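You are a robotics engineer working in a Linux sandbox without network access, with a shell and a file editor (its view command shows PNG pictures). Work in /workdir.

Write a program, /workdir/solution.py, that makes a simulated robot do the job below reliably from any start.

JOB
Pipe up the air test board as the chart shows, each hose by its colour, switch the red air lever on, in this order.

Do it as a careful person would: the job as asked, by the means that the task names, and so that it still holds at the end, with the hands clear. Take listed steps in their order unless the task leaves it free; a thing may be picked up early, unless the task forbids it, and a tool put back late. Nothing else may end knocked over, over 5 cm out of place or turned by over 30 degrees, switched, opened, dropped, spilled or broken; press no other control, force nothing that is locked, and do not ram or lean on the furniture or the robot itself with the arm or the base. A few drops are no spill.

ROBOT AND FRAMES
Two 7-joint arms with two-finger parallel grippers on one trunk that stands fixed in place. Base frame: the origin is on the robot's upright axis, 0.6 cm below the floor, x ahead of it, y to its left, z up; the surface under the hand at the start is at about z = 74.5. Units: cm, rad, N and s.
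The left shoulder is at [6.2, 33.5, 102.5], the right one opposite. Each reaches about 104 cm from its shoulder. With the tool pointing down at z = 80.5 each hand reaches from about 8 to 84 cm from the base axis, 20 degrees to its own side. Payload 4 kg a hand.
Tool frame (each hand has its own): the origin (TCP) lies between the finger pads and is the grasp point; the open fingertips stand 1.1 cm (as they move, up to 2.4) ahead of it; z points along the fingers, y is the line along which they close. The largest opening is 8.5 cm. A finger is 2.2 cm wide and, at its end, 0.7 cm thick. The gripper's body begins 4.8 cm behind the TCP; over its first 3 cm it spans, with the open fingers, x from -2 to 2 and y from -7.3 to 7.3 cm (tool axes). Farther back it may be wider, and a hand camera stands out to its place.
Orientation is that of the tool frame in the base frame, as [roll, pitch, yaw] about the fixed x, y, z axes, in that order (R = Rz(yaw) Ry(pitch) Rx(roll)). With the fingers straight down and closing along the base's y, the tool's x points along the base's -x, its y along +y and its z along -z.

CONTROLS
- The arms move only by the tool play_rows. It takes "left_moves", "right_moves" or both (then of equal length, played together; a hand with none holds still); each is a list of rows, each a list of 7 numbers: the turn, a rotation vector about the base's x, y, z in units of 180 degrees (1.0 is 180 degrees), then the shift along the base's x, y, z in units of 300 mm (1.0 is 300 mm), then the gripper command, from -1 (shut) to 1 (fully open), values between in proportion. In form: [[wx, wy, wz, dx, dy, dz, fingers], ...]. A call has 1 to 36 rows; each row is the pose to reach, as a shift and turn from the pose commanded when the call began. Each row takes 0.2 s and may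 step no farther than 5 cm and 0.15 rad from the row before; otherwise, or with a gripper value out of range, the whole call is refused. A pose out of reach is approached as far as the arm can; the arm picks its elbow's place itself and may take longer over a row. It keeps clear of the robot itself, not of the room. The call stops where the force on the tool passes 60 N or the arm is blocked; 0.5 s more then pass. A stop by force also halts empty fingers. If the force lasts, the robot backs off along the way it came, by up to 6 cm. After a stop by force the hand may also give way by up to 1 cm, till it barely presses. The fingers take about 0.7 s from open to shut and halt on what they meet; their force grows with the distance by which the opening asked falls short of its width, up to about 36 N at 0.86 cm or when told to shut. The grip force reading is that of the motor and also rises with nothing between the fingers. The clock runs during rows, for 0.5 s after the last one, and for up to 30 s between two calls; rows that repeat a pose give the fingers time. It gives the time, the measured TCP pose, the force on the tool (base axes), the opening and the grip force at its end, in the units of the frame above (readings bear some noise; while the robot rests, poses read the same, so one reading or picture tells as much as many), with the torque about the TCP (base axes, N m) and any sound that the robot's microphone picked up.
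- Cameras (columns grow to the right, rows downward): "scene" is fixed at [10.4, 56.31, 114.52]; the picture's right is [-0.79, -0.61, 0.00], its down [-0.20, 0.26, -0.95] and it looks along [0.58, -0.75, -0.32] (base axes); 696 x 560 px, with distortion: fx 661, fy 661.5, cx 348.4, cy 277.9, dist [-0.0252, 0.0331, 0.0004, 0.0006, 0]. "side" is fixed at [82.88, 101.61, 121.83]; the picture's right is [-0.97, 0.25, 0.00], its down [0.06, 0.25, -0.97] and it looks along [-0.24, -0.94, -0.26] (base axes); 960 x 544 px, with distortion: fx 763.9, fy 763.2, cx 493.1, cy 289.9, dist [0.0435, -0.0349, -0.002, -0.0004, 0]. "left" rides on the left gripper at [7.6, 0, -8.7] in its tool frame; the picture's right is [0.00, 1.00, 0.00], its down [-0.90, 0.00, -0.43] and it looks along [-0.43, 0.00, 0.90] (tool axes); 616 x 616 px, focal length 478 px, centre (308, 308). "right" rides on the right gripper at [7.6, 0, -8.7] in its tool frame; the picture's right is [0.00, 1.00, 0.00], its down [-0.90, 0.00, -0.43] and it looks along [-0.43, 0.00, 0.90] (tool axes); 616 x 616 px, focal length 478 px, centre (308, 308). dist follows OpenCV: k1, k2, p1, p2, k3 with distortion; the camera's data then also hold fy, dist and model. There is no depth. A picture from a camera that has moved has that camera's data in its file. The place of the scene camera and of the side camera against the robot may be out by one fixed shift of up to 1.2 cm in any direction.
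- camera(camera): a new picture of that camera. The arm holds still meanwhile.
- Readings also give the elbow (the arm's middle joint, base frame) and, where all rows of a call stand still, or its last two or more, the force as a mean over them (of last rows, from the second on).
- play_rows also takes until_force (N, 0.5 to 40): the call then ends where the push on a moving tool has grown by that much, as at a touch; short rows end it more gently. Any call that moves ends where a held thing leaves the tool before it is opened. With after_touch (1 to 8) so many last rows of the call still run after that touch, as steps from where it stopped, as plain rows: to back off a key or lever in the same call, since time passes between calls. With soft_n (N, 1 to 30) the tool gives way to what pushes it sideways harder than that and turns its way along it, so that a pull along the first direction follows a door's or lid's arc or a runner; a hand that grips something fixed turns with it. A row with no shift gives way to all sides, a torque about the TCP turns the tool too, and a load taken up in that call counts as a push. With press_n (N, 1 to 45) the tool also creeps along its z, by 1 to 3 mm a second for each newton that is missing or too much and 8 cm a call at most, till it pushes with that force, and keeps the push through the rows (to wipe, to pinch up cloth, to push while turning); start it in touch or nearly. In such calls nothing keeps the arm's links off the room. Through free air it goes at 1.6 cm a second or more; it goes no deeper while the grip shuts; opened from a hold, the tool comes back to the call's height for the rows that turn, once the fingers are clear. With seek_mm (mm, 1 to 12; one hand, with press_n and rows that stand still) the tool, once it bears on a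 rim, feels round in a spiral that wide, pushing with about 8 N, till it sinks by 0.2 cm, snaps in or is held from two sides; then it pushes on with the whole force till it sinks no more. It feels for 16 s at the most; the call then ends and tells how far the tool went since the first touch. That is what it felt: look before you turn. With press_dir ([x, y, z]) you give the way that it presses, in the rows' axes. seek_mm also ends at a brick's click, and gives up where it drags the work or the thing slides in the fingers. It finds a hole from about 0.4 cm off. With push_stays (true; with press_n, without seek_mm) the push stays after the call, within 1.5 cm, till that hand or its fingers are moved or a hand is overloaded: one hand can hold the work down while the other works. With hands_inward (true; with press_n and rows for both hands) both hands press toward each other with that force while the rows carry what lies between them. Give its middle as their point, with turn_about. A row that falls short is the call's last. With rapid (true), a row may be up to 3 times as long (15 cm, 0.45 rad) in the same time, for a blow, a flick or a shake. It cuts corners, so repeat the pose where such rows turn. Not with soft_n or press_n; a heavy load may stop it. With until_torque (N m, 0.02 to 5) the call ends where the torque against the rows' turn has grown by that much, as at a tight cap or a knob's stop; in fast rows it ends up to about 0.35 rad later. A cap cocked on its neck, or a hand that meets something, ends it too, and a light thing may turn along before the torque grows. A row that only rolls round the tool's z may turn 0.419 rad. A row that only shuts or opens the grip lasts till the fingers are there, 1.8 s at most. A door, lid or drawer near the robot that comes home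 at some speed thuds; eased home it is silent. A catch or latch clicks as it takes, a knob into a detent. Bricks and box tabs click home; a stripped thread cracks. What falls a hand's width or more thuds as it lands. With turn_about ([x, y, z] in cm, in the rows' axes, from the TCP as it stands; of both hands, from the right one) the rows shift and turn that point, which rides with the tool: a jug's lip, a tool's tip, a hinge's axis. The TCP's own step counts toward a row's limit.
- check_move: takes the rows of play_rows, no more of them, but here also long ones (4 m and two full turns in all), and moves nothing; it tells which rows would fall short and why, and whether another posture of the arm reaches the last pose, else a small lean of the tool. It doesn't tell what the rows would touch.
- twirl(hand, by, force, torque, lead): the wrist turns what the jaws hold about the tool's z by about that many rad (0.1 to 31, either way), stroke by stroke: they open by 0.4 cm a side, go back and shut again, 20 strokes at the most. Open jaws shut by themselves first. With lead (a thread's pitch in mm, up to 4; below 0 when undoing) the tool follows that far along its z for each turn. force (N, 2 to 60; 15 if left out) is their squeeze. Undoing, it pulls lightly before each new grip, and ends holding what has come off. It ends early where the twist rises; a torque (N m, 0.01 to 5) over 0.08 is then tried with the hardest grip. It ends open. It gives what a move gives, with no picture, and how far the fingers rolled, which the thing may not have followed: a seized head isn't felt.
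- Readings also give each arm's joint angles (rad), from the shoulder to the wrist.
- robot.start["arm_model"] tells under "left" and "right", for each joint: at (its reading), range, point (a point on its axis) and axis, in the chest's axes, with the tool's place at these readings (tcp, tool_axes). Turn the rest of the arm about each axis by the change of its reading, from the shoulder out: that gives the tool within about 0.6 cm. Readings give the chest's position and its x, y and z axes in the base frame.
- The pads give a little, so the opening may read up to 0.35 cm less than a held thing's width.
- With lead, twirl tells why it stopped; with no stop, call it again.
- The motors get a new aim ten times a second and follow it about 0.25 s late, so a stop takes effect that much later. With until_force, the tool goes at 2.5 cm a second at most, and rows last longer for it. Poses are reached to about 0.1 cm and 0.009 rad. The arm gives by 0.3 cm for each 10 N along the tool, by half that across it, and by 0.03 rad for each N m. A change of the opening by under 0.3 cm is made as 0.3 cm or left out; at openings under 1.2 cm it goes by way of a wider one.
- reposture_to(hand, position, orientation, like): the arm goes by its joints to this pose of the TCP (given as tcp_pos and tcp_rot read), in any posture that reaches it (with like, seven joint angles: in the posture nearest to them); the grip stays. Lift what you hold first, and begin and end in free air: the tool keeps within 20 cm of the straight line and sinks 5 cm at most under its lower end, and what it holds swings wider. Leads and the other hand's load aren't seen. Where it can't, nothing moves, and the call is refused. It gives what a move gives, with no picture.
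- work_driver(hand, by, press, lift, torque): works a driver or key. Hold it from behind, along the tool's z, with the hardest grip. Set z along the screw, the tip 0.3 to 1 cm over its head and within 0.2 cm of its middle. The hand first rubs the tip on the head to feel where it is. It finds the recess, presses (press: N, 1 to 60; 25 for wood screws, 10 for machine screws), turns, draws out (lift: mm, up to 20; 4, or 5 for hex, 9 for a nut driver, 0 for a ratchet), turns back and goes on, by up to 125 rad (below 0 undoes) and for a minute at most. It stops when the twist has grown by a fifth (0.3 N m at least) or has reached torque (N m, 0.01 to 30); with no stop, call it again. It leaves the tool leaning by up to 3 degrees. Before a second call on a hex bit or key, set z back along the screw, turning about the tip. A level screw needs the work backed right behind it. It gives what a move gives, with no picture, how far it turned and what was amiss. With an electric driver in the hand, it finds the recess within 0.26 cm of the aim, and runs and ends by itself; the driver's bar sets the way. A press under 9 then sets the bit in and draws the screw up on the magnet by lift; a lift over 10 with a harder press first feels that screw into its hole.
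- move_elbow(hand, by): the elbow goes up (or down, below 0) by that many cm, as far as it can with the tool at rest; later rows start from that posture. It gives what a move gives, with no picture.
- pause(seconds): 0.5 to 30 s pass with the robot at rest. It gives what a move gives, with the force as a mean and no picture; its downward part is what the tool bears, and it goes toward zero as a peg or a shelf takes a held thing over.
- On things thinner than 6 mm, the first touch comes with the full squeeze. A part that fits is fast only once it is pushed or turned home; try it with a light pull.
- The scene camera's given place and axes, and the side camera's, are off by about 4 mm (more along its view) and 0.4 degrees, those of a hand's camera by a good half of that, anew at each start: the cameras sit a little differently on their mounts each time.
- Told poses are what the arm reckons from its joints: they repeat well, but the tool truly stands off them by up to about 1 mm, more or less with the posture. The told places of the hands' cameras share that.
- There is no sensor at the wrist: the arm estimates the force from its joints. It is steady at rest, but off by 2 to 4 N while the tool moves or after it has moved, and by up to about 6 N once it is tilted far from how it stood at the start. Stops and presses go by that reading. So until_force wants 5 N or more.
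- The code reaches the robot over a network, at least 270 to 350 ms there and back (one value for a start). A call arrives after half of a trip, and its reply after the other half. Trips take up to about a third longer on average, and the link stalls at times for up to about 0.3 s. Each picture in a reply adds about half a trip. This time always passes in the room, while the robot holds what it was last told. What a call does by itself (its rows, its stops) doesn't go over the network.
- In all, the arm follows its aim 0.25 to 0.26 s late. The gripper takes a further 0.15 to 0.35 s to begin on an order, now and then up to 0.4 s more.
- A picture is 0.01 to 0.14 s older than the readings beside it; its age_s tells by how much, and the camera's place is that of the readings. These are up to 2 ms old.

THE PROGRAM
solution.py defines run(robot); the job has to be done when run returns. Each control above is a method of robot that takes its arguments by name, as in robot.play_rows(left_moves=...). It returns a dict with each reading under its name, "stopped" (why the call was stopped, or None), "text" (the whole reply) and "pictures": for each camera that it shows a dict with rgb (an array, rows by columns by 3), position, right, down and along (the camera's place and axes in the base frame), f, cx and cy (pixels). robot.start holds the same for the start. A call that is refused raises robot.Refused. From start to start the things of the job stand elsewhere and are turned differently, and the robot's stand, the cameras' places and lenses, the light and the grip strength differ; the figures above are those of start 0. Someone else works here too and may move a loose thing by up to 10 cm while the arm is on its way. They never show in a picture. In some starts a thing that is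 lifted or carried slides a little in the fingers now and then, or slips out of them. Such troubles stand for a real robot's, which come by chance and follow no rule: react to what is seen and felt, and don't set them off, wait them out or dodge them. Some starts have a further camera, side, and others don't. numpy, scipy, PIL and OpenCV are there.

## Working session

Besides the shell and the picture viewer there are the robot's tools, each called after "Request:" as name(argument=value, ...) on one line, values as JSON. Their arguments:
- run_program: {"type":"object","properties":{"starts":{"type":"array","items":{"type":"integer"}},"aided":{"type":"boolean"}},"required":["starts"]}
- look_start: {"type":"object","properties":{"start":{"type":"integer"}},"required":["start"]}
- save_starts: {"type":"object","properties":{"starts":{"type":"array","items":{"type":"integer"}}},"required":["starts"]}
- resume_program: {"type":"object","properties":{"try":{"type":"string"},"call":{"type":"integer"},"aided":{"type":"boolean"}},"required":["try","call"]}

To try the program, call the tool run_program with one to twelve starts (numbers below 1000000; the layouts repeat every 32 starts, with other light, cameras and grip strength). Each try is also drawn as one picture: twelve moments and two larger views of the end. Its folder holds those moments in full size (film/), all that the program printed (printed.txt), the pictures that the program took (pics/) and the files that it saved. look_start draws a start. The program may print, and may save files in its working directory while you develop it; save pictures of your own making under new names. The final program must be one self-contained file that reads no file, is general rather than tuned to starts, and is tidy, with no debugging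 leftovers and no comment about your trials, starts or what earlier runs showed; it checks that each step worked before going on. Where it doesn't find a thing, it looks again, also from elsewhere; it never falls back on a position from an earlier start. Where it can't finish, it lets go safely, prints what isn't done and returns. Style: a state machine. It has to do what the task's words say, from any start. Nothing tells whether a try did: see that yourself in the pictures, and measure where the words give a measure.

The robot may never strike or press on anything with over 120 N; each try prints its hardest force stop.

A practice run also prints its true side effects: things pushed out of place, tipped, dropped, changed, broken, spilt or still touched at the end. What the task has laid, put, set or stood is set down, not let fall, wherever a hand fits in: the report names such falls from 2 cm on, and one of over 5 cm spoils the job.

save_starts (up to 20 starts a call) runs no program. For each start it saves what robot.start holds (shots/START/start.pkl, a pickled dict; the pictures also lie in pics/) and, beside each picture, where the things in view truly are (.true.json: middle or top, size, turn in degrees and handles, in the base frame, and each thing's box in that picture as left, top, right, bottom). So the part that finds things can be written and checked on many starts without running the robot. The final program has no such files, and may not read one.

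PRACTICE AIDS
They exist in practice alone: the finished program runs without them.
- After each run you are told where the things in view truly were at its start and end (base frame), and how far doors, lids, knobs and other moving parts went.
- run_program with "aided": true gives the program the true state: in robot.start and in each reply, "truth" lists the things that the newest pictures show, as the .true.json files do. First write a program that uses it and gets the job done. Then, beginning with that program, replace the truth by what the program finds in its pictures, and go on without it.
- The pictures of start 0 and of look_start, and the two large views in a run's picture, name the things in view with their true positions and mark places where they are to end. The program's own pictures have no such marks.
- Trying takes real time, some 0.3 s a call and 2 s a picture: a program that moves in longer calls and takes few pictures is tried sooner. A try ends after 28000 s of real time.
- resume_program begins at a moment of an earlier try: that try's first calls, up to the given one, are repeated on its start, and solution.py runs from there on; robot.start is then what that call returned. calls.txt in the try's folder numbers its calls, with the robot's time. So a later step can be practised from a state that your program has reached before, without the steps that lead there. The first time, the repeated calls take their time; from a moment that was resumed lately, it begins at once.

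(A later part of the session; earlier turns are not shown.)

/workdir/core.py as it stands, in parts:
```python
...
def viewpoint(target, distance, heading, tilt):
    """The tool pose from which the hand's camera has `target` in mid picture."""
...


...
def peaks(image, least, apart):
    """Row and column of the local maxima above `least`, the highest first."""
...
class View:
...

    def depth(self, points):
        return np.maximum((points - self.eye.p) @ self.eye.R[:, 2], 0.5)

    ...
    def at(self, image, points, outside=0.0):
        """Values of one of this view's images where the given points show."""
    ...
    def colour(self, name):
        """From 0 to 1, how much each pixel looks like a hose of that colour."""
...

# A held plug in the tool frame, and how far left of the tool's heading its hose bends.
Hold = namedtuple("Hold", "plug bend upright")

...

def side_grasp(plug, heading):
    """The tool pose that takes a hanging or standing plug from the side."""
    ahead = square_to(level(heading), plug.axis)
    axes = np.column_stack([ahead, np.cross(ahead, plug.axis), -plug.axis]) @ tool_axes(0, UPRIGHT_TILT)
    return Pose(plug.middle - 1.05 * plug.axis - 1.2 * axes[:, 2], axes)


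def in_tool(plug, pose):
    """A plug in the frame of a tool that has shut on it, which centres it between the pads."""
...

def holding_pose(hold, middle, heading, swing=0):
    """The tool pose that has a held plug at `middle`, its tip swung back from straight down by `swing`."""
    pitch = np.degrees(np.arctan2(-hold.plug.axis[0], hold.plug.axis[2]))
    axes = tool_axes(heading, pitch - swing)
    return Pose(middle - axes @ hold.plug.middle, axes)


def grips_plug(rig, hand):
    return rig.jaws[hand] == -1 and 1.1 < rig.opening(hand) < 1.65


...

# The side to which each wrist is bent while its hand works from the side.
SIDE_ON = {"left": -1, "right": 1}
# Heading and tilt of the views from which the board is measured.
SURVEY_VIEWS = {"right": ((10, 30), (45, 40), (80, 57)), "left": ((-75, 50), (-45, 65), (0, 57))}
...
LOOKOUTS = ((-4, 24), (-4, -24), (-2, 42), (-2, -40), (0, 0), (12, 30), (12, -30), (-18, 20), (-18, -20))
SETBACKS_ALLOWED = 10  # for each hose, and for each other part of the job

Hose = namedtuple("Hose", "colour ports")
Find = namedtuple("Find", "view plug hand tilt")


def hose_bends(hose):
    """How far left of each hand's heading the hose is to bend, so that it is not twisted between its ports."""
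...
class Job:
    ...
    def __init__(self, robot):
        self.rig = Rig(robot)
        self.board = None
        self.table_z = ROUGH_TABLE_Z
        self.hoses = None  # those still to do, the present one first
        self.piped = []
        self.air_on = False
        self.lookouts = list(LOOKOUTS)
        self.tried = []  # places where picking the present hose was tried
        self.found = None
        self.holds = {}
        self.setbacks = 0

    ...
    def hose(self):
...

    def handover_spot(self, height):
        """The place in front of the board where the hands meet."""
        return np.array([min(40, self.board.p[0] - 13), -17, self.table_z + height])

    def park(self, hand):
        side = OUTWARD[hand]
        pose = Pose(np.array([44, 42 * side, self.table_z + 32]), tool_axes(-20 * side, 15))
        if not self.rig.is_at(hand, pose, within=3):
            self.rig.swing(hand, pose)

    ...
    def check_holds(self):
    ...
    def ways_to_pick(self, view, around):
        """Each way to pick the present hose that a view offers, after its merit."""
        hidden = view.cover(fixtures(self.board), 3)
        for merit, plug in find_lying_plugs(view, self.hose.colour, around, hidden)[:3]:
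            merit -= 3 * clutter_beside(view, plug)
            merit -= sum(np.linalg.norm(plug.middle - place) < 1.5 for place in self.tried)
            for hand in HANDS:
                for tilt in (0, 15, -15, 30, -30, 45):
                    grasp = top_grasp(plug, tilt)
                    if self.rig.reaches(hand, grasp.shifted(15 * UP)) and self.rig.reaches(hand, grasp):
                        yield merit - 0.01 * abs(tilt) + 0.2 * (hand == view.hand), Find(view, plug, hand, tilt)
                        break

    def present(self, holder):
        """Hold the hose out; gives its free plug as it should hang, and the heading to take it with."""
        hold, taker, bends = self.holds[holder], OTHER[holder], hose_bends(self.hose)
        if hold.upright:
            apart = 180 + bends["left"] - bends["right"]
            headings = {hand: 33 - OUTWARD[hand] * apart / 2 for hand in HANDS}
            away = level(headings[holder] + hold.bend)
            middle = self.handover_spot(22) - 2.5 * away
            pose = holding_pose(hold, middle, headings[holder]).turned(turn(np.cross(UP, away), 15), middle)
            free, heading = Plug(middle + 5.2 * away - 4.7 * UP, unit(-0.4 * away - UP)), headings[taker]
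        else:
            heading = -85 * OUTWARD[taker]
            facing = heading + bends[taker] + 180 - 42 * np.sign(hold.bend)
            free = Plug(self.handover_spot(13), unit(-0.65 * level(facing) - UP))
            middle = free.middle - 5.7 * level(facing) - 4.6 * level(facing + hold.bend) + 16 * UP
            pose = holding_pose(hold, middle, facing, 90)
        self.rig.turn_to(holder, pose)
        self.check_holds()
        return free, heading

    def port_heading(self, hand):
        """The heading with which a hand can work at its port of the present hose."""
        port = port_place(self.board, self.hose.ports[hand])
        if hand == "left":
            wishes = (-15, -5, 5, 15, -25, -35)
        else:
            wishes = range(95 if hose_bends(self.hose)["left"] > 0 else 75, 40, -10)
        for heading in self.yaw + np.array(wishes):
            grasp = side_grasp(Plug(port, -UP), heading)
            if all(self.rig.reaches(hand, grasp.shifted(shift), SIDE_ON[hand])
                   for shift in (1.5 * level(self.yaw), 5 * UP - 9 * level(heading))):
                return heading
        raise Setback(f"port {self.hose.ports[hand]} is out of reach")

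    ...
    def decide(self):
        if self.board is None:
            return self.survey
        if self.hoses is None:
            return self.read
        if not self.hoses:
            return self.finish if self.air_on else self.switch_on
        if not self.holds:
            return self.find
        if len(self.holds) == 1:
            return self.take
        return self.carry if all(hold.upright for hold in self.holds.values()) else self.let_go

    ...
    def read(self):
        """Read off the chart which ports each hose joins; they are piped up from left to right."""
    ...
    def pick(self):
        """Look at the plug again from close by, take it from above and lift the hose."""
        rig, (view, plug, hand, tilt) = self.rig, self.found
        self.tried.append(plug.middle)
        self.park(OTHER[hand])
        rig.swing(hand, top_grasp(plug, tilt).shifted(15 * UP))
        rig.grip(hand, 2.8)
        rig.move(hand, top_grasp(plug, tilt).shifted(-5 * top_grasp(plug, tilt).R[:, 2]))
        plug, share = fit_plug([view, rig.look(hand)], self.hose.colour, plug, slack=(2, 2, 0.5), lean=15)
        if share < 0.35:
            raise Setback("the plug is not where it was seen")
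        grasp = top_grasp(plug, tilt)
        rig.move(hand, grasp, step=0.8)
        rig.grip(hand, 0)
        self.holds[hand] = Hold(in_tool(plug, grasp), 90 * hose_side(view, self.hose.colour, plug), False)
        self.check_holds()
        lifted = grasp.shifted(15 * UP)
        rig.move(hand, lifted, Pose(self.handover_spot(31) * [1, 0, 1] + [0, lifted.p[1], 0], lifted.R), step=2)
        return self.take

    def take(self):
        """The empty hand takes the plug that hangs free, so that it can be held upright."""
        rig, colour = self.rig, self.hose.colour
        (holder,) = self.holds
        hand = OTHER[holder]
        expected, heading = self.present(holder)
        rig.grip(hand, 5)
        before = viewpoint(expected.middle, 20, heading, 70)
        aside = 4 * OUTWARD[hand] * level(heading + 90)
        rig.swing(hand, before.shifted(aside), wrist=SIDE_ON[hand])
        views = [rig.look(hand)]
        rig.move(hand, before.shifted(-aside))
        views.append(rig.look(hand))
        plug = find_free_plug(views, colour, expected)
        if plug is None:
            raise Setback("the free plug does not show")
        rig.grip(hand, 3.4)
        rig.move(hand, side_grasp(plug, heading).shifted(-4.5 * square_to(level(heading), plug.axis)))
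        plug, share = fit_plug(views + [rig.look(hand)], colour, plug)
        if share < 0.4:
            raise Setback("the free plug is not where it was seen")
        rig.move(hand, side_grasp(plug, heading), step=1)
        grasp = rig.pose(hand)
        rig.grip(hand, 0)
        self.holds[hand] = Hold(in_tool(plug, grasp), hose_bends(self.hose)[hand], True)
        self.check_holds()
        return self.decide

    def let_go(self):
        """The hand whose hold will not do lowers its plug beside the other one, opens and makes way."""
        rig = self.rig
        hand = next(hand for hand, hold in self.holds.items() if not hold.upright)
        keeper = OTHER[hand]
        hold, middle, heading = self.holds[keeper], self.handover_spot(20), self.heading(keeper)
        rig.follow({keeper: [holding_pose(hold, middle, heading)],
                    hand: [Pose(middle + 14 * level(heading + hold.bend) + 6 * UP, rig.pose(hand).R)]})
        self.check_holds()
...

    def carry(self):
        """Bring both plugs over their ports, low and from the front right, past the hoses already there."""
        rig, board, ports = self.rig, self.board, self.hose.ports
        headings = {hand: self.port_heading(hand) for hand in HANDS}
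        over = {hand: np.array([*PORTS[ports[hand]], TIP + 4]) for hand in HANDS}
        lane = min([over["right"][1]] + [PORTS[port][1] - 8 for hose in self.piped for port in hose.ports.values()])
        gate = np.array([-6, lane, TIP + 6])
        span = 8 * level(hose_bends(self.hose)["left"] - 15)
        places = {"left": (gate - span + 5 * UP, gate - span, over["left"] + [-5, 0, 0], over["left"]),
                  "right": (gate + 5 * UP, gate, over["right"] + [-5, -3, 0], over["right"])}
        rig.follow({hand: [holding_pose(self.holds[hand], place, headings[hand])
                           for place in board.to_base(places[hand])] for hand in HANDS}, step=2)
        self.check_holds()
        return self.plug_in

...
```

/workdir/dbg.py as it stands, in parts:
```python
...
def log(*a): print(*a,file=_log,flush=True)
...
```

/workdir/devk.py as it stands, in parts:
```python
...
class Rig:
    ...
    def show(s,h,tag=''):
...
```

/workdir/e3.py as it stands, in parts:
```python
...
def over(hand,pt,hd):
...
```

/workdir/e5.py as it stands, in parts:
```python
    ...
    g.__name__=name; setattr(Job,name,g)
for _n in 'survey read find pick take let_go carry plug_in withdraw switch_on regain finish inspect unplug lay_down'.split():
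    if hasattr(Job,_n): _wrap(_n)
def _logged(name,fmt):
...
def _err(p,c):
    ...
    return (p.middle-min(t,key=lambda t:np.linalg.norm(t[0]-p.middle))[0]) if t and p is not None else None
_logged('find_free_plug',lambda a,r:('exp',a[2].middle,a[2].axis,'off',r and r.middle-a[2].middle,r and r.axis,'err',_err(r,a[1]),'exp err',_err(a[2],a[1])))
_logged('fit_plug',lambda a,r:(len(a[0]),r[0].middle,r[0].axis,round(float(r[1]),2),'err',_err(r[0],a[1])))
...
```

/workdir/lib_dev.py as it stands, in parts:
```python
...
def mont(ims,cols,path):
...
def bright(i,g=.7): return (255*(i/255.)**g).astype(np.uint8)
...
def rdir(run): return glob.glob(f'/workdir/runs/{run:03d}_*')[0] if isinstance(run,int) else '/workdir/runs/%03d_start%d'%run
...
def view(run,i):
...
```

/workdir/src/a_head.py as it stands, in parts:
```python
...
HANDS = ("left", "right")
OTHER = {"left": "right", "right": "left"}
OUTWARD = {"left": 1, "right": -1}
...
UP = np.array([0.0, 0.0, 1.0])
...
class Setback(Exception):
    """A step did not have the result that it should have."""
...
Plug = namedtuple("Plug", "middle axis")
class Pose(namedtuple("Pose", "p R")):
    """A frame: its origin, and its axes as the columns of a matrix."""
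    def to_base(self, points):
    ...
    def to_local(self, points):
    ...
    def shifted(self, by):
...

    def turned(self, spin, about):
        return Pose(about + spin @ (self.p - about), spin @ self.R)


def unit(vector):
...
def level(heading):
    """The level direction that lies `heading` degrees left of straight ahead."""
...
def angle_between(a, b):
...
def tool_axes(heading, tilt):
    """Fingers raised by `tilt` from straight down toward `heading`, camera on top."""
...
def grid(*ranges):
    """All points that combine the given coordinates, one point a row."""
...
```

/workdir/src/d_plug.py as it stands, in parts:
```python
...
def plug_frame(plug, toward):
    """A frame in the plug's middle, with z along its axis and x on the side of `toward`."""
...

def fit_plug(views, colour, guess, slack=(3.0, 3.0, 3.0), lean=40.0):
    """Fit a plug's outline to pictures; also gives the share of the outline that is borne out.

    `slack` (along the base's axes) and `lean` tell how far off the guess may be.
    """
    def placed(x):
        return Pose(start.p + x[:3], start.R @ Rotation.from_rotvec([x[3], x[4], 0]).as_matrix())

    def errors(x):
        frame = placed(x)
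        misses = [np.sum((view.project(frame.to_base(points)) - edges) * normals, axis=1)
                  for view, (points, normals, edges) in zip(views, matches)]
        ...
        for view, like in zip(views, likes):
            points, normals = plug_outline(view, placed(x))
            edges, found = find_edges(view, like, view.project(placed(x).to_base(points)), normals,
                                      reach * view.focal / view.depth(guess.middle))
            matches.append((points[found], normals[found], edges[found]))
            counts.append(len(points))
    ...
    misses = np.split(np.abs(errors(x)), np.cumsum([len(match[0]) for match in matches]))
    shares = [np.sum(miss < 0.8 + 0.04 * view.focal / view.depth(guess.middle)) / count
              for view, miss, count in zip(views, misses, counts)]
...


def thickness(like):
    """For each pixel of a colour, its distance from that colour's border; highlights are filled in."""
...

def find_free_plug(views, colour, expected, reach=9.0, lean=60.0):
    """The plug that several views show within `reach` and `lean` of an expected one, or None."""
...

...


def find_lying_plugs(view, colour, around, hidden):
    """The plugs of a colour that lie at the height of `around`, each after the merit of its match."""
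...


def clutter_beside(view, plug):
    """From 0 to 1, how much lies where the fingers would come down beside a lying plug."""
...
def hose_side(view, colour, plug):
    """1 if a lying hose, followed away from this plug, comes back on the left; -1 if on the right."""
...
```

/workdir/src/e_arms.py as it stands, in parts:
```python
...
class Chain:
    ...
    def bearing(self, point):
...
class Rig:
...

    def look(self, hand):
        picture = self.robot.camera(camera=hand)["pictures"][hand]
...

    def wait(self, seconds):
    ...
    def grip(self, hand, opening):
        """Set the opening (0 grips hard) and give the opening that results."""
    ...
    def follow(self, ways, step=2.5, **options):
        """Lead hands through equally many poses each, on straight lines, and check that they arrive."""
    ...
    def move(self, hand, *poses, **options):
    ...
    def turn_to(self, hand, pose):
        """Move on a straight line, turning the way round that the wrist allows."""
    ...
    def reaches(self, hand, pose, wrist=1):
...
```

Request:
run_program(starts=[0,19], aided=true)

```text
start 0: the program ran to its end; ended at 152 s after 66 calls; force stops 0; side effects: ab yellow hose a is still touched; picture: runs/011_start0/film.png
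truly, at the start (base frame, cm): yellow hose middle [66.0, 4.0, 75.0]; yellow hose plug middle [57.0, 6.8, 75.2], turned -90.0 degrees; yellow hose plug middle [57.0, 1.2, 75.2], turned -90.0 degrees; blue hose middle [53.2, 11.3, 75.2]; blue hose plug middle [44.6, 14.2, 75.2], turned -96.0 degrees; blue hose plug middle [44.0, 8.7, 75.2], turned -96.0 degrees; green hose middle [61.4, 13.7, 75.0]; green hose plug middle [53.5, 18.6, 75.2], turned -105.0 degrees; green hose plug middle [52.0, 13.2, 75.2], turned -105.0 degrees; red hose middle [70.4, -40.5, 75.0]; red hose plug middle [61.0, -39.8, 75.2], turned -77.0 degrees; red hose plug middle [62.3, -45.3, 75.2], turned -77.0 degrees; black hose middle [61.9, -56.1, 75.0]; black hose plug middle [55.0, -49.7, 75.2], turned -116.0 degrees; black hose plug middle [52.6, -54.7, 75.2], turned -116.0 degrees; red air lever middle [63.8, -8.2, 80.6], turned to 0.0 degrees (shut 0.0, open 90.0)
truly, at the end (base frame, cm): yellow hose middle [36.0, -17.4, 102.1]; yellow hose plug middle [42.6, -16.6, 96.6], turned -158.0 degrees; yellow hose plug middle [36.8, -17.2, 91.5], turned -156.0 degrees; blue hose middle [53.2, 11.3, 75.2]; blue hose plug middle [44.6, 14.2, 75.2], turned -96.0 degrees; blue hose plug middle [44.0, 8.7, 75.2], turned -96.0 degrees; green hose middle [61.4, 13.7, 75.0]; green hose plug middle [53.5, 18.6, 75.2], turned -105.0 degrees; green hose plug middle [52.0, 13.2, 75.2], turned -105.0 degrees; red hose middle [70.4, -40.5, 75.0]; red hose plug middle [61.0, -39.8, 75.2], turned -77.0 degrees; red hose plug middle [62.3, -45.3, 75.2], turned -77.0 degrees; black hose middle [61.9, -56.1, 75.0]; black hose plug middle [55.0, -49.7, 75.2], turned -116.0 degrees; black hose plug middle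 [52.6, -54.7, 75.2], turned -116.0 degrees; red air lever middle [63.8, -8.2, 80.6], turned to 0.0 degrees (shut 0.0, open 90.0)
truly, parts that move: red air lever turns from 0 (shut) to 90 (open) degrees: 0 at the start, 0 to 0 on the way, 0 at the end
#36 yellow take: the free plug is not where it was seen
#57 yellow take: a pose is out of the left hand's reach
#64 yellow a pose is out of the left hand's reach STOP
piped 0 air False

start 19: the program ran to its end; ended at 128 s after 58 calls; force stops 0; side effects: ab yellow hose b is still touched; picture: runs/011_start19/film.png
truly, at the start (base frame, cm): yellow hose middle [48.0, 12.5, 74.5]; yellow hose plug middle [42.7, 12.8, 74.0], turned -110.0 degrees; yellow hose plug middle [40.8, 7.5, 74.0], turned -110.0 degrees; blue hose middle [56.3, 30.6, 73.8]; blue hose plug middle [47.1, 28.7, 74.0], turned -61.0 degrees; blue hose plug middle [49.9, 23.8, 74.0], turned -61.0 degrees; green hose middle [55.5, 46.6, 73.8]; green hose plug middle [46.8, 43.1, 74.0], turned -51.0 degrees; green hose plug middle [50.3, 38.8, 74.0], turned -51.0 degrees; red hose middle [53.8, -17.7, 74.7]; red hose plug middle [44.2, -16.7, 74.0], turned -70.0 degrees; red hose plug middle [46.1, -22.0, 74.0], turned -70.0 degrees; black hose middle [54.3, -37.7, 73.8]; black hose plug middle [47.6, -31.1, 74.0], turned -117.0 degrees; black hose plug middle [45.0, -36.1, 74.0], turned -117.0 degrees; red air lever middle [62.3, 7.8, 79.4], turned to 0.0 degrees (shut 0.0, open 90.0)
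truly, at the end (base frame, cm): yellow hose middle [40.5, -15.6, 97.5]; yellow hose plug middle [37.4, -12.3, 91.9], turned -147.0 degrees; yellow hose plug middle [32.5, -16.1, 102.3], turned -139.0 degrees; blue hose middle [56.3, 30.6, 73.8]; blue hose plug middle [47.1, 28.7, 74.0], turned -61.0 degrees; blue hose plug middle [49.9, 23.8, 74.0], turned -61.0 degrees; green hose middle [55.5, 46.6, 73.8]; green hose plug middle [46.8, 43.1, 74.0], turned -51.0 degrees; green hose plug middle [50.3, 38.8, 74.0], turned -51.0 degrees; red hose middle [53.8, -17.7, 74.7]; red hose plug middle [44.2, -16.7, 74.0], turned -70.0 degrees; red hose plug middle [46.1, -22.0, 74.0], turned -70.0 degrees; black hose middle [54.3, -37.7, 73.8]; black hose plug middle [47.6, -31.1, 74.0], turned -117.0 degrees; black hose plug middle [45.0, -36.1, 74.0], turned -117.0 degrees; red air lever middle [62.3, 7.8, 79.4], turned to 0.0 degrees (shut 0.0, open 90.0)
truly, parts that move: red air lever turns from 0 (shut) to 90 (open) degrees: 0 at the start, 0 to 0 on the way, 0 at the end
  #15 REFUSED reposture_to it found no way there; nothing moved
#34 yellow take: the free plug does not show
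#45 yellow take: the free plug does not show
#56 yellow the free plug does not show STOP
piped 0 air False
```

```bash
cd /workdir && sed -i 's/log(.     .+name,fmt(a,r))/log("     "+name,*fmt(a,r))/' e5.py; cat > lg.sh <<'E'
# lg.sh run start from to
awk -v a=$3 -v b=$4 '/^  #[0-9]+/{n=substr($1,2)+0} n>=a && n<=b' /workdir/runs/$(printf %03d $1)_start$2/log.txt | sed 's/array(//g; s/),//g; s/  */ /g; s/\[ /[/g; s/, / /g' | cut -c1-${5:-190}
E
sh lg.sh 11 0 20 58; echo; sh lg.sh 11 19 26 34
```

```text
 #20 view 8 left
 fit_plug (1 [57.14 1.18 75.41] [-1.  -0.01 -0.03] 0.9 'err' [0.14 -0.02 0.21]))
 fit_plug (1 [57.11 6.79 75.41] [-0.97 0.01 -0.24] 0.9 'err' [0.11 -0.01 0.21]))
 fit_plug (1 [57.14 1.18 75.41] [-1.  -0.01 -0.03] 0.88 'err' [0.14 -0.02 0.21]))
 fit_plug (1 [57.11 6.79 75.41] [-0.97 0.01 -0.24] 0.9 'err' [0.11 -0.01 0.21]))
== pick yellow (next call 21)
 #21 repo t71 l [57.64 1.14 92.32] F [1.3 -1.0 -0.4] op 8.52 q [0.56 0.81 0.04 1.03 -0.03 1.3 -0.53] 
 #22 play t73 l [57.66 1.19 92.36] F [0.1 -1.6 -0.4] op 2.84 q [0.56 0.8 0.04 1.04 -0.03 1.3 -0.53] 
 #23 play t75 l [57.61 1.19 82.19] F [1.0 -1.3 0.2] op 2.84 q [0.56 0.91 0.04 1.17 -0.03 1.06 -0.54] 
 #24 view 9 left
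 fit_plug (2 [57.16 1.17 75.28] [-1.  0.01 -0.09] 0.84 'err' [0.16 -0.03 0.08]))
 #25 play t78 l [57.68 1.14 77.27] F [-1.2 -0.3 1.0] op 2.84 q [0.57 0.97 0.04 1.2 -0.03 0.96 -0.53] 
 #26 play t80 l [57.68 1.13 77.26] F [-1.3 -0.4 0.6] op 1.39 q [0.57 0.97 0.04 1.2 -0.03 0.96 -0.53] 
 #27 play t84 l [39.93 1.2 105.67] F [-0.1 0.1 -1.6] op 1.39 q [0.75 0.38 0.01 1.35 -0. 1.42 -0.74] 
 HELD left [-0.12 0.01 0.03] tilt true 91 est 85
== take yellow (next call 28)
 #28 play t87 l [33.2 -16.44 105.65] F [-1.0 0.4 -0.4] op 1.39 q [0.98 0.73 -0.19 0.77 0.1 1.74 -0.3 ] 
 #29 play t89 r [44.01 -41.98 106.53] F [-0.4 0.0 -0.6] op 5.03 q [-0.36 0.05 0.01 1.78 -0.2 1.12 0.8 ] 
 #30 repo t96 r [43.27 -25.75 91.87] F [-1.3 -1.8 0.8] op 5.03 q [-0.71 0.81 -0.21 1.98 -0.94 1.28 2.74] 
 #31 view 10 right
 #32 play t98 r [35.23 -25.02 91.86] F [1.2 -2.8 -1.5] op 5.03 q [-0.81 0.76 -0.19 2.22 -0.9 1.21 2.91] 
 #33 view 11 right
 fit_plug (2 [40.73 -16.33 85.83] [-0.23 0.5  -0.83] 0.6 'err' [0.13 0.17 -0.07]))
 fit_plug (2 [40.73 -16.34 85.83] [-0.23 0.5  -0.83] 0.62 'err' [0.13 0.16 -0.07]))
 find_free_plug ('exp' [40.  -17.  87.69] [-0.37 0.4  -0.84] 'off' [0.73 0.66 -1.86] [-0.23 0.5  -0.83] 'err' [0.13 0.16 -0.07] 'exp err' [-0.6  -0.5  1.79]))
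 #34 play t100 r [35.27 -24.99 91.87] F [0.9 -2.9 -1.7] op 3.43 q [-0.81 0.76 -0.19 2.22 -0.9 1.22 2.91] 
 #35 play t102 r [39.77 -21.84 84.7] F [-2.2 -2.2 1.4] op 3.43 q [-0.71 1.2 -0.2 2. -0.99 1.31 2.77] 
 #36 view 12 right
 fit_plug (3 [40.66 -16.52 86.04] [-0.24 0.51 -0.83] 0.15 'err' [0.06 -0.02 0.14]))
!! SETBACK the free plug is not where it was seen
== regain yellow (next call 38)
 #39 play t106 r [39.85 -21.93 84.69] F [-1.5 -1.7 1.8] op 2.84 q [-0.71 1.2 -0.2 2. -0.99 1.31 2.77] 
 #40 play t108 r [39.44 -28.91 85.31] F [-0.9 -2.3 0.9] op 2.84 q [-0.8 1.18 -0.13 1.89 -0.87 1.45 2.69] 
 #41 play t112 l [33.22 -16.44 105.61] F [-2.0 0.7 -1.3] op 1.39 q [0.98 0.73 -0.19 0.77 0.1 1.73 -0.3 ] 
 #41 play t112 r [39.41 -28.91 102.7] F [-1.0 -3.5 -0.5] op 2.84 q [-0.83 0.74 -0.18 1.98 -0.91 1.66 2.41] 
== take yellow (next call 42)
 #42 play t113 l [33.26 -16.52 105.6] F [-1.4 0.0 -1.7] op 1.39 q [0.99 0.73 -0.19 0.76 0.1 1.74 -0.3 ] 
 #43 play t115 r [39.41 -28.91 102.65] F [-1.0 -3.5 -0.6] op 5.03 q [-0.83 0.75 -0.18 1.98 -0.91 1.66 2.41] 
 #44 repo t117 r [43.3 -25.73 91.85] F [-1.7 -1.8 1.7] op 5.03 q [-0.71 0.82 -0.22 1.98 -0.94 1.28 2.74] 
 #45 view 13 right
 #46 play t119 r [35.25 -24.97 91.9] F [0.2 -4.8 0.2] op 5.03 q [-0.81 0.75 -0.18 2.23 -0.91 1.22 2.92] 
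 #47 view 14 right
 fit_plug (2 [40.71 -16.32 86. ] [-0.23 0.51 -0.83] 0.58 'err' [0.11 0.08 0. ]))
 find_free_plug ('exp' [40.  -17.  87.69] [-0.37 0.4  -0.84] 'off' [0.71 0.68 -1.69] [-0.23 0.51 -0.83] 'err' [0.11 0.08 0. ] 'exp err' [-0.6  -0.6  1.69]))
 #48 play t121 r [35.26 -24.98 91.9] F [0.3 -4.7 0.1] op 3.43 q [-0.8 0.76 -0.18 2.22 -0.9 1.22 2.91] 
 #49 play t124 r [39.92 -22.03 84.84] F [-1.8 -3.1 0.3] op 3.43 q [-0.72 1.21 -0.21 1.99 -0.98 1.31 2.76] 
 #50 view 15 right
 fit_plug (3 [40.65 -16.39 86.07] [-0.25 0.5  -0.83] 0.56 'err' [0.05 0.01 0.07]))
 #51 play t127 r [40.75 -17.98 87.06] F [-1.4 -3.2 0.0] op 3.43 q [-0.64 1.15 -0.25 2.06 -1.1 1.26 2.75] 
 #52 play t129 r [40.73 -17.99 87.05] F [-1.3 -3.3 -0.1] op 1.45 q [-0.64 1.15 -0.25 2.06 -1.1 1.26 2.75] 
== let_go yellow (next call 53)
 #53 play t131 l [26.04 -15.68 100.81] F [0.9 -0.4 0.1] op 1.36 q [1.06 0.62 -0.21 1.12 0.09 1.49 -0.42] 
 #53 play t131 r [39.9 -17.93 96.34] F [-2.5 -0.9 -1.2] op 1.45 q [-0.53 0.46 -0.26 2.18 -1.02 1.08 2.54] 
 HELD right [-0.12 0.02 -0. ] tilt true 0 est 0
 #54 play t133 l [26.08 -15.68 100.65] F [0.3 -0.2 -0.1] op 4.96 q [1.06 0.63 -0.21 1.12 0.09 1.49 -0.42] 
 #55 play t137 l [40.0 11.07 109.68] F [0.2 -1.3 0.9] op 4.96 q [0.5 0.29 -0.12 1.36 0.05 1.58 0.2 ] 
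== take yellow (next call 56)
 #56 play t139 r [42.25 -17.46 98.27] F [-0.6 -2.2 -1.2] op 1.45 q [-0.53 0.51 -0.33 2.01 -0.91 1.17 2.72] 
 #57 play t140 l [39.97 11.02 109.65] F [-0.2 -0.3 1.5] op 4.96 q [0.5 0.29 -0.12 1.36 0.05 1.58 0.2 ] 
!! SETBACK a pose is out of the left hand's reach
== regain yellow (next call 59)

 #26 play t74 l [41.16 7.25 76.0] F [0.7 -0.1 -0.6] op 2.79 q [0.64 0.72 0.01 1.9 0. 0.52 -0.29] 
 #27 play t76 l [41.17 7.26 76.04] F [0.7 -0.2 -0.3] op 1.39 q [0.64 0.72 0.01 1.9 0. 0.52 -0.29] 
 #28 play t80 l [39.65 7.27 104.51] F [0.8 -0.6 -0.4] op 1.39 q [0.64 0.29 -0.02 1.52 0. 1.34 -0.31] 
 HELD left [0.13 -0.01 0.09] tilt true 91 est 88
== take yellow (next call 29)
 #29 play t83 l [32.78 -16.4 104.33] F [-0.3 -0.4 -0.6] op 1.39 q [0.99 0.68 -0.17 0.9 0.09 1.61 -0.31] 
 #30 play t85 r [43.99 -42.01 106.51] F [-0.2 0.5 0.2] op 5.03 q [-0.31 0.05 0.06 1.78 -0.19 1.12 0.79] 
 #31 repo t92 r [42.87 -25.67 90.65] F [3.8 -2.4 -0.3] op 5.03 q [-0.73 0.84 -0.24 2. -0.93 1.24 2.76] 
 #32 view 10 right
 #33 play t94 r [34.94 -25.07 90.69] F [4.4 -1.9 0.6] op 5.03 q [-0.83 0.8 -0.21 2.23 -0.89 1.18 2.94] 
 #34 view 11 right
 find_free_plug ('exp' [39.63 -17.  86.49] [-0.37 0.4  -0.84] 'off' None None 'err' None 'exp err' [2.23 -4.9  -5.51]))
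!! SETBACK the free plug does not show
== regain yellow (next call 36)
```

```bash
cd /workdir && cat > show.py <<'E'
import sys
from lib_dev import *
# show.py size cols run:start:v3 run:start:s36 ...
size,cols=int(sys.argv[1]),int(sys.argv[2]); ims=[]
for a in sys.argv[3:]:
    r,s,ks=a.split(':'); r=(int(r),int(s))
    for k in ks.split(','):
        if k[0]=='v': im=view(r,int(k[1:])).im
        elif k[0]=='f': im=cv2.imread(sorted(glob.glob(rdir(r)+'/film/*'))[int(k[1:])])[...,::-1]
        else: im=cv2.imread(rdir(r)+'/snap%03d.jpg'%int(k[1:]) if k[1:] else sorted(glob.glob(rdir(r)+'/snap*'))[-1])[...,::-1]
        im=cv2.resize(bright(im),(size,size*im.shape[0]//im.shape[1]),interpolation=cv2.INTER_AREA); cv2.putText(im,s+k,(3,16),0,.55,(255,0,255),2); ims.append(im)
mont(ims,cols,'v/a.png')
E
python3 show.py 400 3 11:0:v10,v11,v12,s37 11:19:v10,s35
```

```text
(no output)
```

View /workdir/v/a.png

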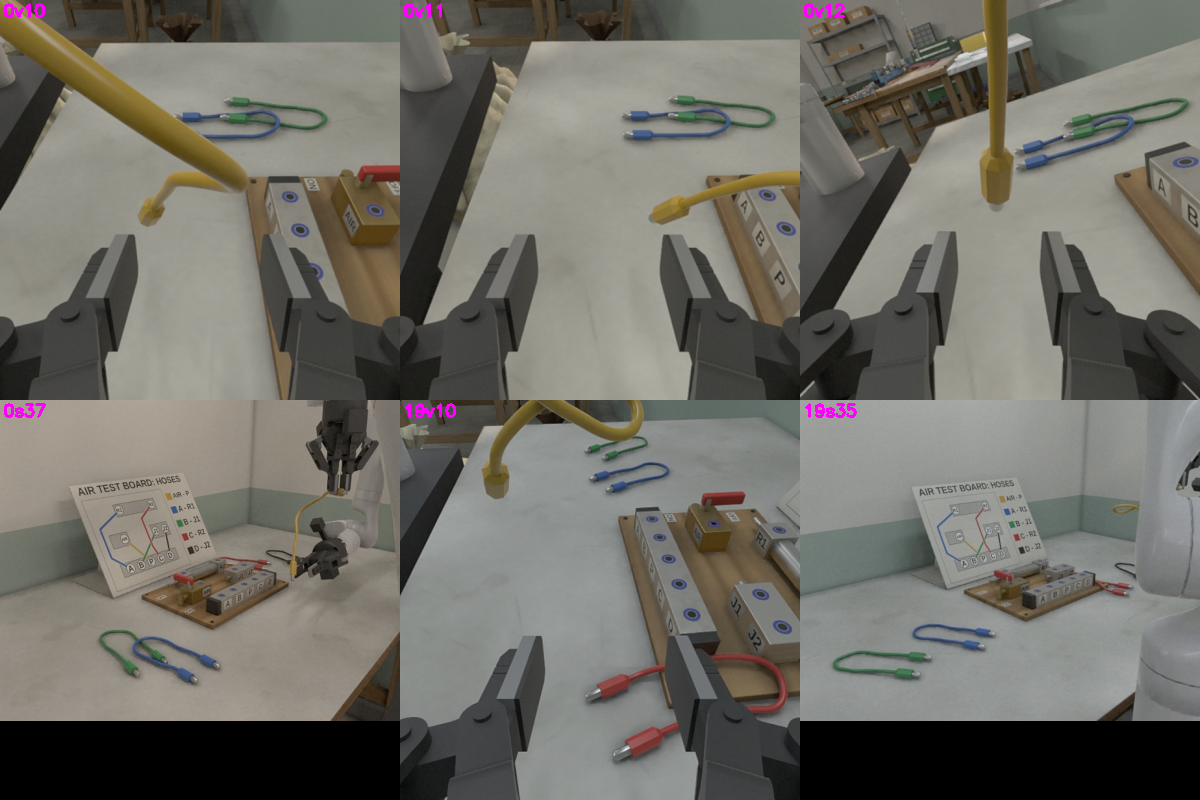

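```bash
cd /workdir && ls runs/011_start19/film; python3 show.py 460 3 11:19:v8,v9,v11,f9,f11; python3 -c "
import cv2
a=cv2.imread('runs/011_start19/film.png'); print(a.shape)"
```

```text
00_0s.png
01_15s.png
02_32s.png
03_45s.png
04_65s.png
05_76s.png
06_83s.png
07_95s.png
08_106s.png
09_117s.png
10_127s.png
11_128s.png
(1000, 1280, 3)
```

View /workdir/v/a.png

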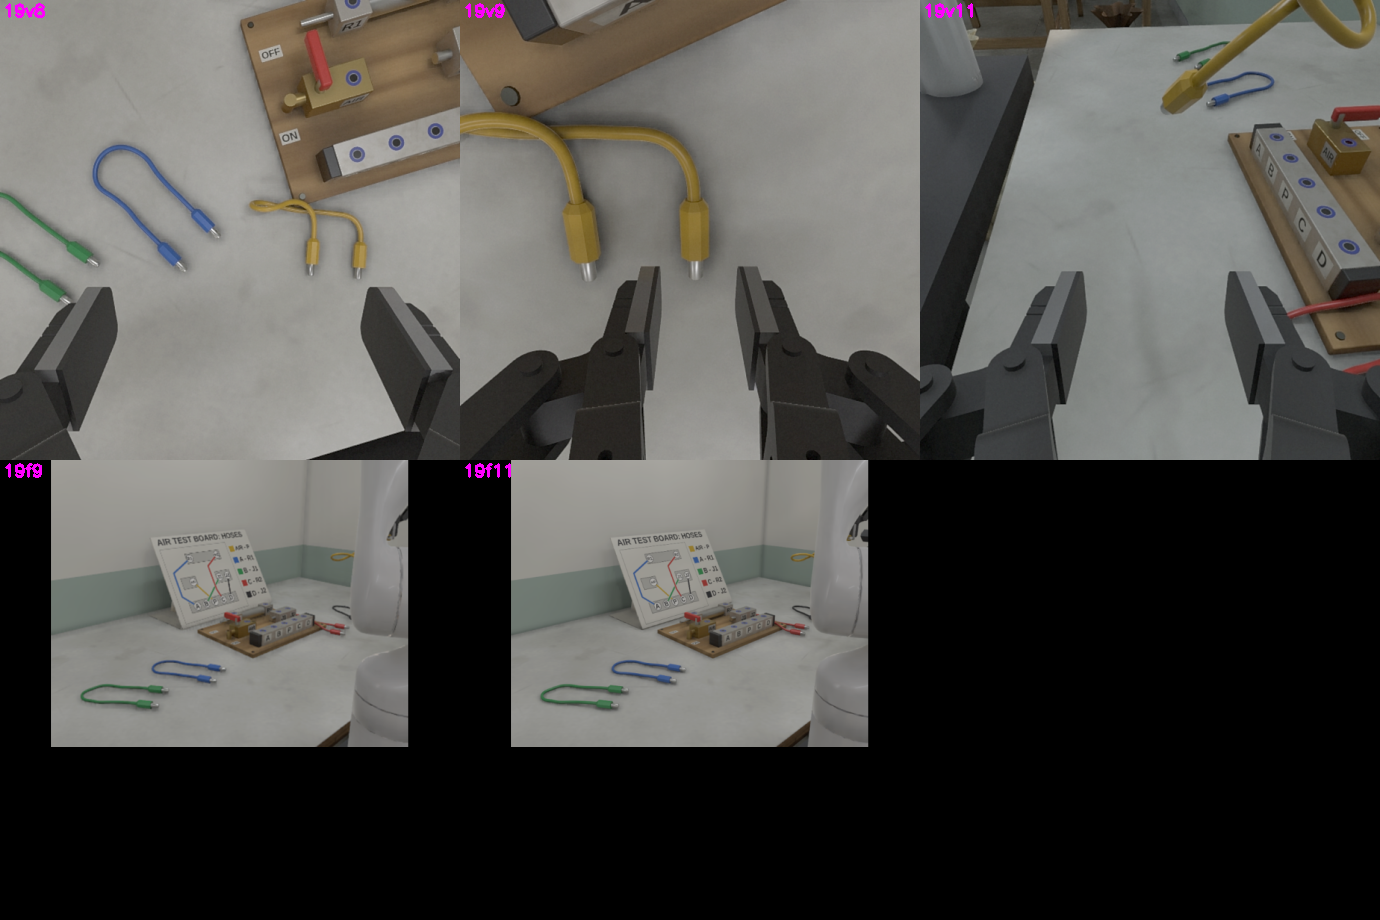

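```bash
cd /workdir
python3 - <<'E'
p='src/b_view.py'; s=open(p).read()
s=s.replace('''    def depth(self''','''    def carry_along(self, then, now):
        """Make the view fit a thing that has since been moved from one pose to another."""
        self.eye = Pose(now.to_base(then.to_local(self.eye.p)), now.R @ then.R.T @ self.eye.R)

    def depth(self''')
open(p,'w').write(s)

p='src/a_head.py'; s=open(p).read()
s=s.replace('''
    def turned(self, spin, about):
        return Pose(about + spin @ (self.p - about), spin @ self.R)
''','')
open(p,'w').write(s)

p='src/d_plug.py'; s=open(p).read()
s=s.replace("lean=40.0):","lean=40.0, play=0.07):").replace("0.8 + 0.04 * view.focal","0.8 + play * view.focal")
s=s.replace("tell how far off the guess may be.","tell how far off the guess may be,\n    `play` how far an edge may lie from the outline and still count.")
a=s.index('def find_free_plug'); b=s.index('def find_lying_plugs')
s=s[:a]+'''def find_free_plug(views, colour, expected, reach, lean, held):
    """The plug that several views show within `reach` and `lean` of an expected one, or None.

    The hose's other plug, at the place `held`, is passed over.
    """
    def girth(points):
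        radii = [view.at(image, points) * view.depth(points) / view.focal for view, image in zip(views, images)]
        return np.where(np.median(radii, axis=0) < 1.05, np.min(radii, axis=0), 0)

    images = [thickness(view.colour(colour)) for view in views]
    span = np.arange(-reach, reach, 0.3)
    places = (expected.middle + grid(span, span, span)).reshape(3 * (len(span),) + (3,))
    frame = plug_frame(expected, views[0].eye.p - expected.middle)
    swings = grid(np.arange(-lean, lean + 1, 10), np.arange(-lean, lean + 1, 10), (0,))
    axes = Rotation.from_rotvec(np.radians(swings[np.linalg.norm(swings, axis=1) <= lean])).apply(UP) @ frame.R.T
    best, found = 0.45, None
    for peak in peaks(girth(places) * (np.linalg.norm(places - held, axis=-1) > 3.5), 0.38, 9)[:5]:
        middles = places[tuple(peak)] + np.arange(-0.4, 1.5, 0.3)[:, None, None] * axes
        score = (sum(girth(middles + along * axes) for along in (-1.5, -1.0, -0.5, 0.0, 0.4))
                 + 2 * np.minimum(girth(middles - 3.0 * axes), 0.2) - 2 * girth(middles + 1.8 * axes))
        shift, swing = np.unravel_index(np.argmax(score), score.shape)
        plug, share = fit_plug(views, colour, Plug(middles[shift, swing], axes[swing]), play=0.15)
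        if share > best and angle_between(plug.axis, expected.axis) < lean:
            best, found = share, plug
    return found


'''+s[b:]
open(p,'w').write(s)

p='src/f_grips.py'; s=open(p).read()
a=s.index('def holding_pose'); b=s.index('def grips_plug')
s=s[:a]+'''def upright_pose(hold, middle, heading):
    """The tool pose that has a held plug at `middle`, tip down."""
    axes = tool_axes(heading, np.degrees(np.arctan2(-hold.plug.axis[0], hold.plug.axis[2])))
    return Pose(middle - axes @ hold.plug.middle, axes)


def gap_between(one, other):
    """The room between two hands at these tool poses."""
    apart = np.linalg.norm(one.to_base(HAND_BALLS[:, :3])[:, None] - other.to_base(HAND_BALLS[:, :3]), axis=-1)
    return (apart - HAND_BALLS[:, 3:] - HAND_BALLS[:, 3]).min()


def lowest_point(pose):
    return (pose.to_base(HAND_BALLS[:, :3])[:, 2] - HAND_BALLS[:, 3]).min()


'''+s[b:]
s=s.replace('''
# A held plug''','''# Balls that enclose a hand with its camera and wrist: middle in the tool frame, and radius.
HAND_BALLS = np.array([(0, 0, 0.5, 2.5), (0, -4, -5, 3), (0, 4, -5, 3), (0, 0, -11, 5), (8, 0, -10, 3),
                       (4, 0, -16, 5), (0, 0, -22, 5), (0, 0, -31, 6.5)])

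# A held plug''')
open(p,'w').write(s)

p='src/g_job.py'; s=open(p).read()
s=s.replace('''# The side to which each wrist is bent while its hand works from the side.
SIDE_ON = {"left": -1, "right": 1}
''','''# The side to which each wrist is bent while its hand works at the board.
SIDE_ON = {"left": -1, "right": 1}
''')
a=s.index('    def handover_spot'); b=s.index('    def park')
s=s[:a]+'''    def handover_spot(self, holder, height):
        """The place in front of the board where a hand holds out a hose."""
        return np.array([min(41, self.board.p[0] - 13), -10 + 8 * OUTWARD[holder], self.table_z + height])

'''+s[b:]
a=s.index('    def present('); b=s.index('    def port_heading')
s=s[:a]+'''    def ways_to_take(self, holder, plug):
        """Each way to hold a hose out for the other hand, best first; `plug` is its free plug in the tool frame."""
        rig, hand = self.rig, OTHER[holder]
        heading = -90 * OUTWARD[hand]
        for twist in (0, -45, 45, -90, 90, -135, 135, 180):
            bend = hose_bends(self.hose)[hand] + twist
            axes = tool_axes(heading + bend + 180 - HANGING_TWIST * self.holds[holder].bend, 0)
            pose = Pose(self.handover_spot(holder, HANGING_HEIGHT) - axes @ plug.middle * [1, 1, 0], axes)
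            free = Plug(pose.to_base(plug.middle), axes @ plug.axis)
            grasp = side_grasp(free, heading)
            if (free.axis @ level(heading) > -0.2 and gap_between(grasp, pose) > 1
                    and lowest_point(grasp) > self.table_z + 4
                    and rig.reaches(holder, pose) and rig.reaches(hand, grasp, -1)):
                yield Offer(pose, free, heading, bend)

'''+s[b:]
a=s.index('        lifted = grasp.shifted'); b=s.index('    def carry')
s=s[:a]+'''        lifted = grasp.shifted(15 * UP)
        x, _, z = self.handover_spot(hand, HANGING_HEIGHT)
        rig.move(hand, lifted, Pose(np.array([x, lifted.p[1], z]), lifted.R), step=2)
        return self.hold_out

    def hold_out(self):
        """Turn the hanging hose before the empty hand's camera, find its free plug and offer it to that hand."""
        rig, ((holder, hold),) = self.rig, self.holds.items()
        hand, spot = OTHER[holder], self.handover_spot(holder, HANGING_HEIGHT)
        views, poses = [], []
        for facing in rig.chains[holder].bearing(spot) + OUTWARD[hand] * (np.array([-45, 0, 45]) + 20 * (self.setbacks % 3)):
            pose = Pose(spot - 5 * level(facing + HANGING_TWIST * hold.bend), tool_axes(facing, 0))
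            if views:
                rig.move(holder, pose)
                rig.wait(0.8)
            else:
                rig.swing(holder, pose)
                rig.grip(hand, 8.5)
                rig.swing(hand, viewpoint(spot - 18 * UP, 32, -90 * OUTWARD[hand], 85), wrist=-1)
            self.check_holds()
            views.append(rig.look(hand))
            poses.append(rig.pose(holder))
        for view, pose in zip(views, poses):
            view.carry_along(pose, poses[-1])
        plug = find_free_plug(views, self.hose.colour, Plug(spot - 14 * UP, -UP), 13, 100,
                              poses[-1].to_base(hold.plug.middle))
        if plug is None:
            raise Setback("the free plug does not show")
        offers = list(self.ways_to_take(holder, Plug(poses[-1].to_local(plug.middle), plug.axis @ poses[-1].R)))
        if not offers:
            raise Setback("the free plug cannot be got at")
        self.offer = offers[self.misses % len(offers)]
        rig.turn_to(holder, self.offer.pose)
        return self.take

    def take(self):
        """The empty hand takes the free plug from the side, so that it can be held upright."""
        rig, ((holder, hold),), colour = self.rig, self.holds.items(), self.hose.colour
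        hand, (_, plug, heading, bend) = OTHER[holder], self.offer
        self.misses += 1
        before = side_grasp(plug, heading, back=6)
        views = []
        for aside in (-3.5, 3.5):
            rig.move(hand, before.shifted(aside * before.R[:, 1]))
            views.append(rig.look(hand))
        plug = find_free_plug(views, colour, plug, 4, 30, rig.pose(holder).to_base(hold.plug.middle))
        if plug is None:
            raise Setback("the free plug is not where it was seen")
        rig.grip(hand, 3.6)
        rig.move(hand, side_grasp(plug, heading, back=4.5), side_grasp(plug, heading), step=1)
        grasp = rig.pose(hand)
        plug, share = fit_plug(views + [rig.look(hand)], colour, plug, play=0.1)
        if share < 0.35:
            raise Setback("the free plug has shifted")
        rig.grip(hand, 0)
        self.holds[hand] = Hold(in_tool(plug, grasp), bend, True)
        self.check_holds()
        self.misses = 0
        return self.decide

    def let_go(self):
        """The hand whose hold will not do lowers its plug beside the other one, opens and makes way."""
        rig = self.rig
        hand = next(hand for hand, hold in self.holds.items() if not hold.upright)
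        keeper = OTHER[hand]
        hold, middle, heading = self.holds[keeper], self.handover_spot(hand, 24), self.heading(keeper)
        aside = level(heading + np.clip(hold.bend, -60, 60))
        rig.follow({keeper: [upright_pose(hold, middle, heading)],
                    hand: [Pose(middle + 14 * aside + 6 * UP, rig.pose(hand).R)]})
        self.check_holds()
        del self.holds[hand]
        rig.grip(hand, 5)
        clear = rig.pose(hand).shifted(-6 * rig.pose(hand).R[:, 2] + 3 * aside)
        rig.move(hand, clear, Pose(np.array([middle[0], 40 * OUTWARD[hand], clear.p[2]]), clear.R))
        return self.hold_out

    def line_up(self):
        """Bring both plugs upright and side by side, the way they are to stand in their ports."""
        rig, hold = self.rig, self.holds["left"]
        holder = max(HANDS, key=lambda hand: rig.pose(hand).p[2])
        if rig.wrist_bend("left") > 0:
            rig.swing("left", upright_pose(hold, rig.pose("left").p - [3, 0, 2], -15), wrist=-1)
        middle, span = self.handover_spot(holder, 20), 4.5 * level(hose_bends(self.hose)["left"] - 15)
        rig.follow({"left": [upright_pose(hold, middle - span, -15)],
                    "right": [upright_pose(self.holds["right"], middle + span, 90)]})
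        self.check_holds()
        return self.carry

'''+s[b:]
s=s.replace("holding_pose(","upright_pose(")
s=s.replace("            return self.take\n        return self.carry if all","            return self.hold_out\n        return self.line_up if all")
s=s.replace('''        self.found = None
''','''        self.found = self.offer = None
        self.misses = 0  # failed tries in a row to take a free plug
''')
s=s.replace('''SETBACKS_ALLOWED =''','''HANGING_HEIGHT = 33  # of a hand that holds out a hose, above the table
HANGING_TWIST = 0.47  # the share of a hose's sideways bend that is left while it hangs
SETBACKS_ALLOWED =''')
s=s.replace('''Find = namedtuple("Find", "view plug hand tilt")
''','''Find = namedtuple("Find", "view plug hand tilt")
Offer = namedtuple("Offer", "pose plug heading bend")
''')
s=s.replace("            merit -= 3 * clutter_beside(view, plug)\n","            merit += 0.1 * hose_side(view, self.hose.colour, plug) - 3 * clutter_beside(view, plug)\n")
open(p,'w').write(s)
p='src/f_grips.py'; s=open(p).read()
s=s.replace('''def side_grasp(plug, heading):
    """The tool pose that takes a hanging or standing plug from the side."""''','''def side_grasp(plug, heading, back=0.0):
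    """The tool pose that takes a hanging or standing plug from the side, or stands `back` from that."""''').replace("- 1.2 * axes[:, 2], axes)","- 1.2 * axes[:, 2] - back * ahead, axes)")
open(p,'w').write(s)
p='src/e_arms.py'; s=open(p).read()
s=s.replace('''    def look(self''','''    def wrist_bend(self, hand):
        return self.reading[hand + "_joint angles"][5]

    def look(self''')
open(p,'w').write(s)
p='e5.py'; s=open(p).read()
s=s.replace("pick take let_go","pick hold_out line_up take let_go")
s=s.replace("_logged('find_free_plug',lambda a,r:('exp',a[2].middle,a[2].axis,'off',r and r.middle-a[2].middle,r and r.axis,'err',_err(r,a[1]),'exp err',_err(a[2],a[1])))",
"""def _tl(r):
    P=JOB.rig.pose(list(JOB.holds)[0]); return r and '%s %s'%(P.to_local(r.middle).round(1),r.axis@P.R)
_logged('find_free_plug',lambda a,r:('in tool',_tl(r),'bend',list(JOB.holds.values())[0].bend,'err',_err(r,a[1]),'exp err',_err(a[2],a[1])))""")
open(p,'w').write(s)
E
sh build.sh e5.py; python3 -m pyflakes core.py 2>&1 | head
```

```text
python3.13: No module named pyflakes
```

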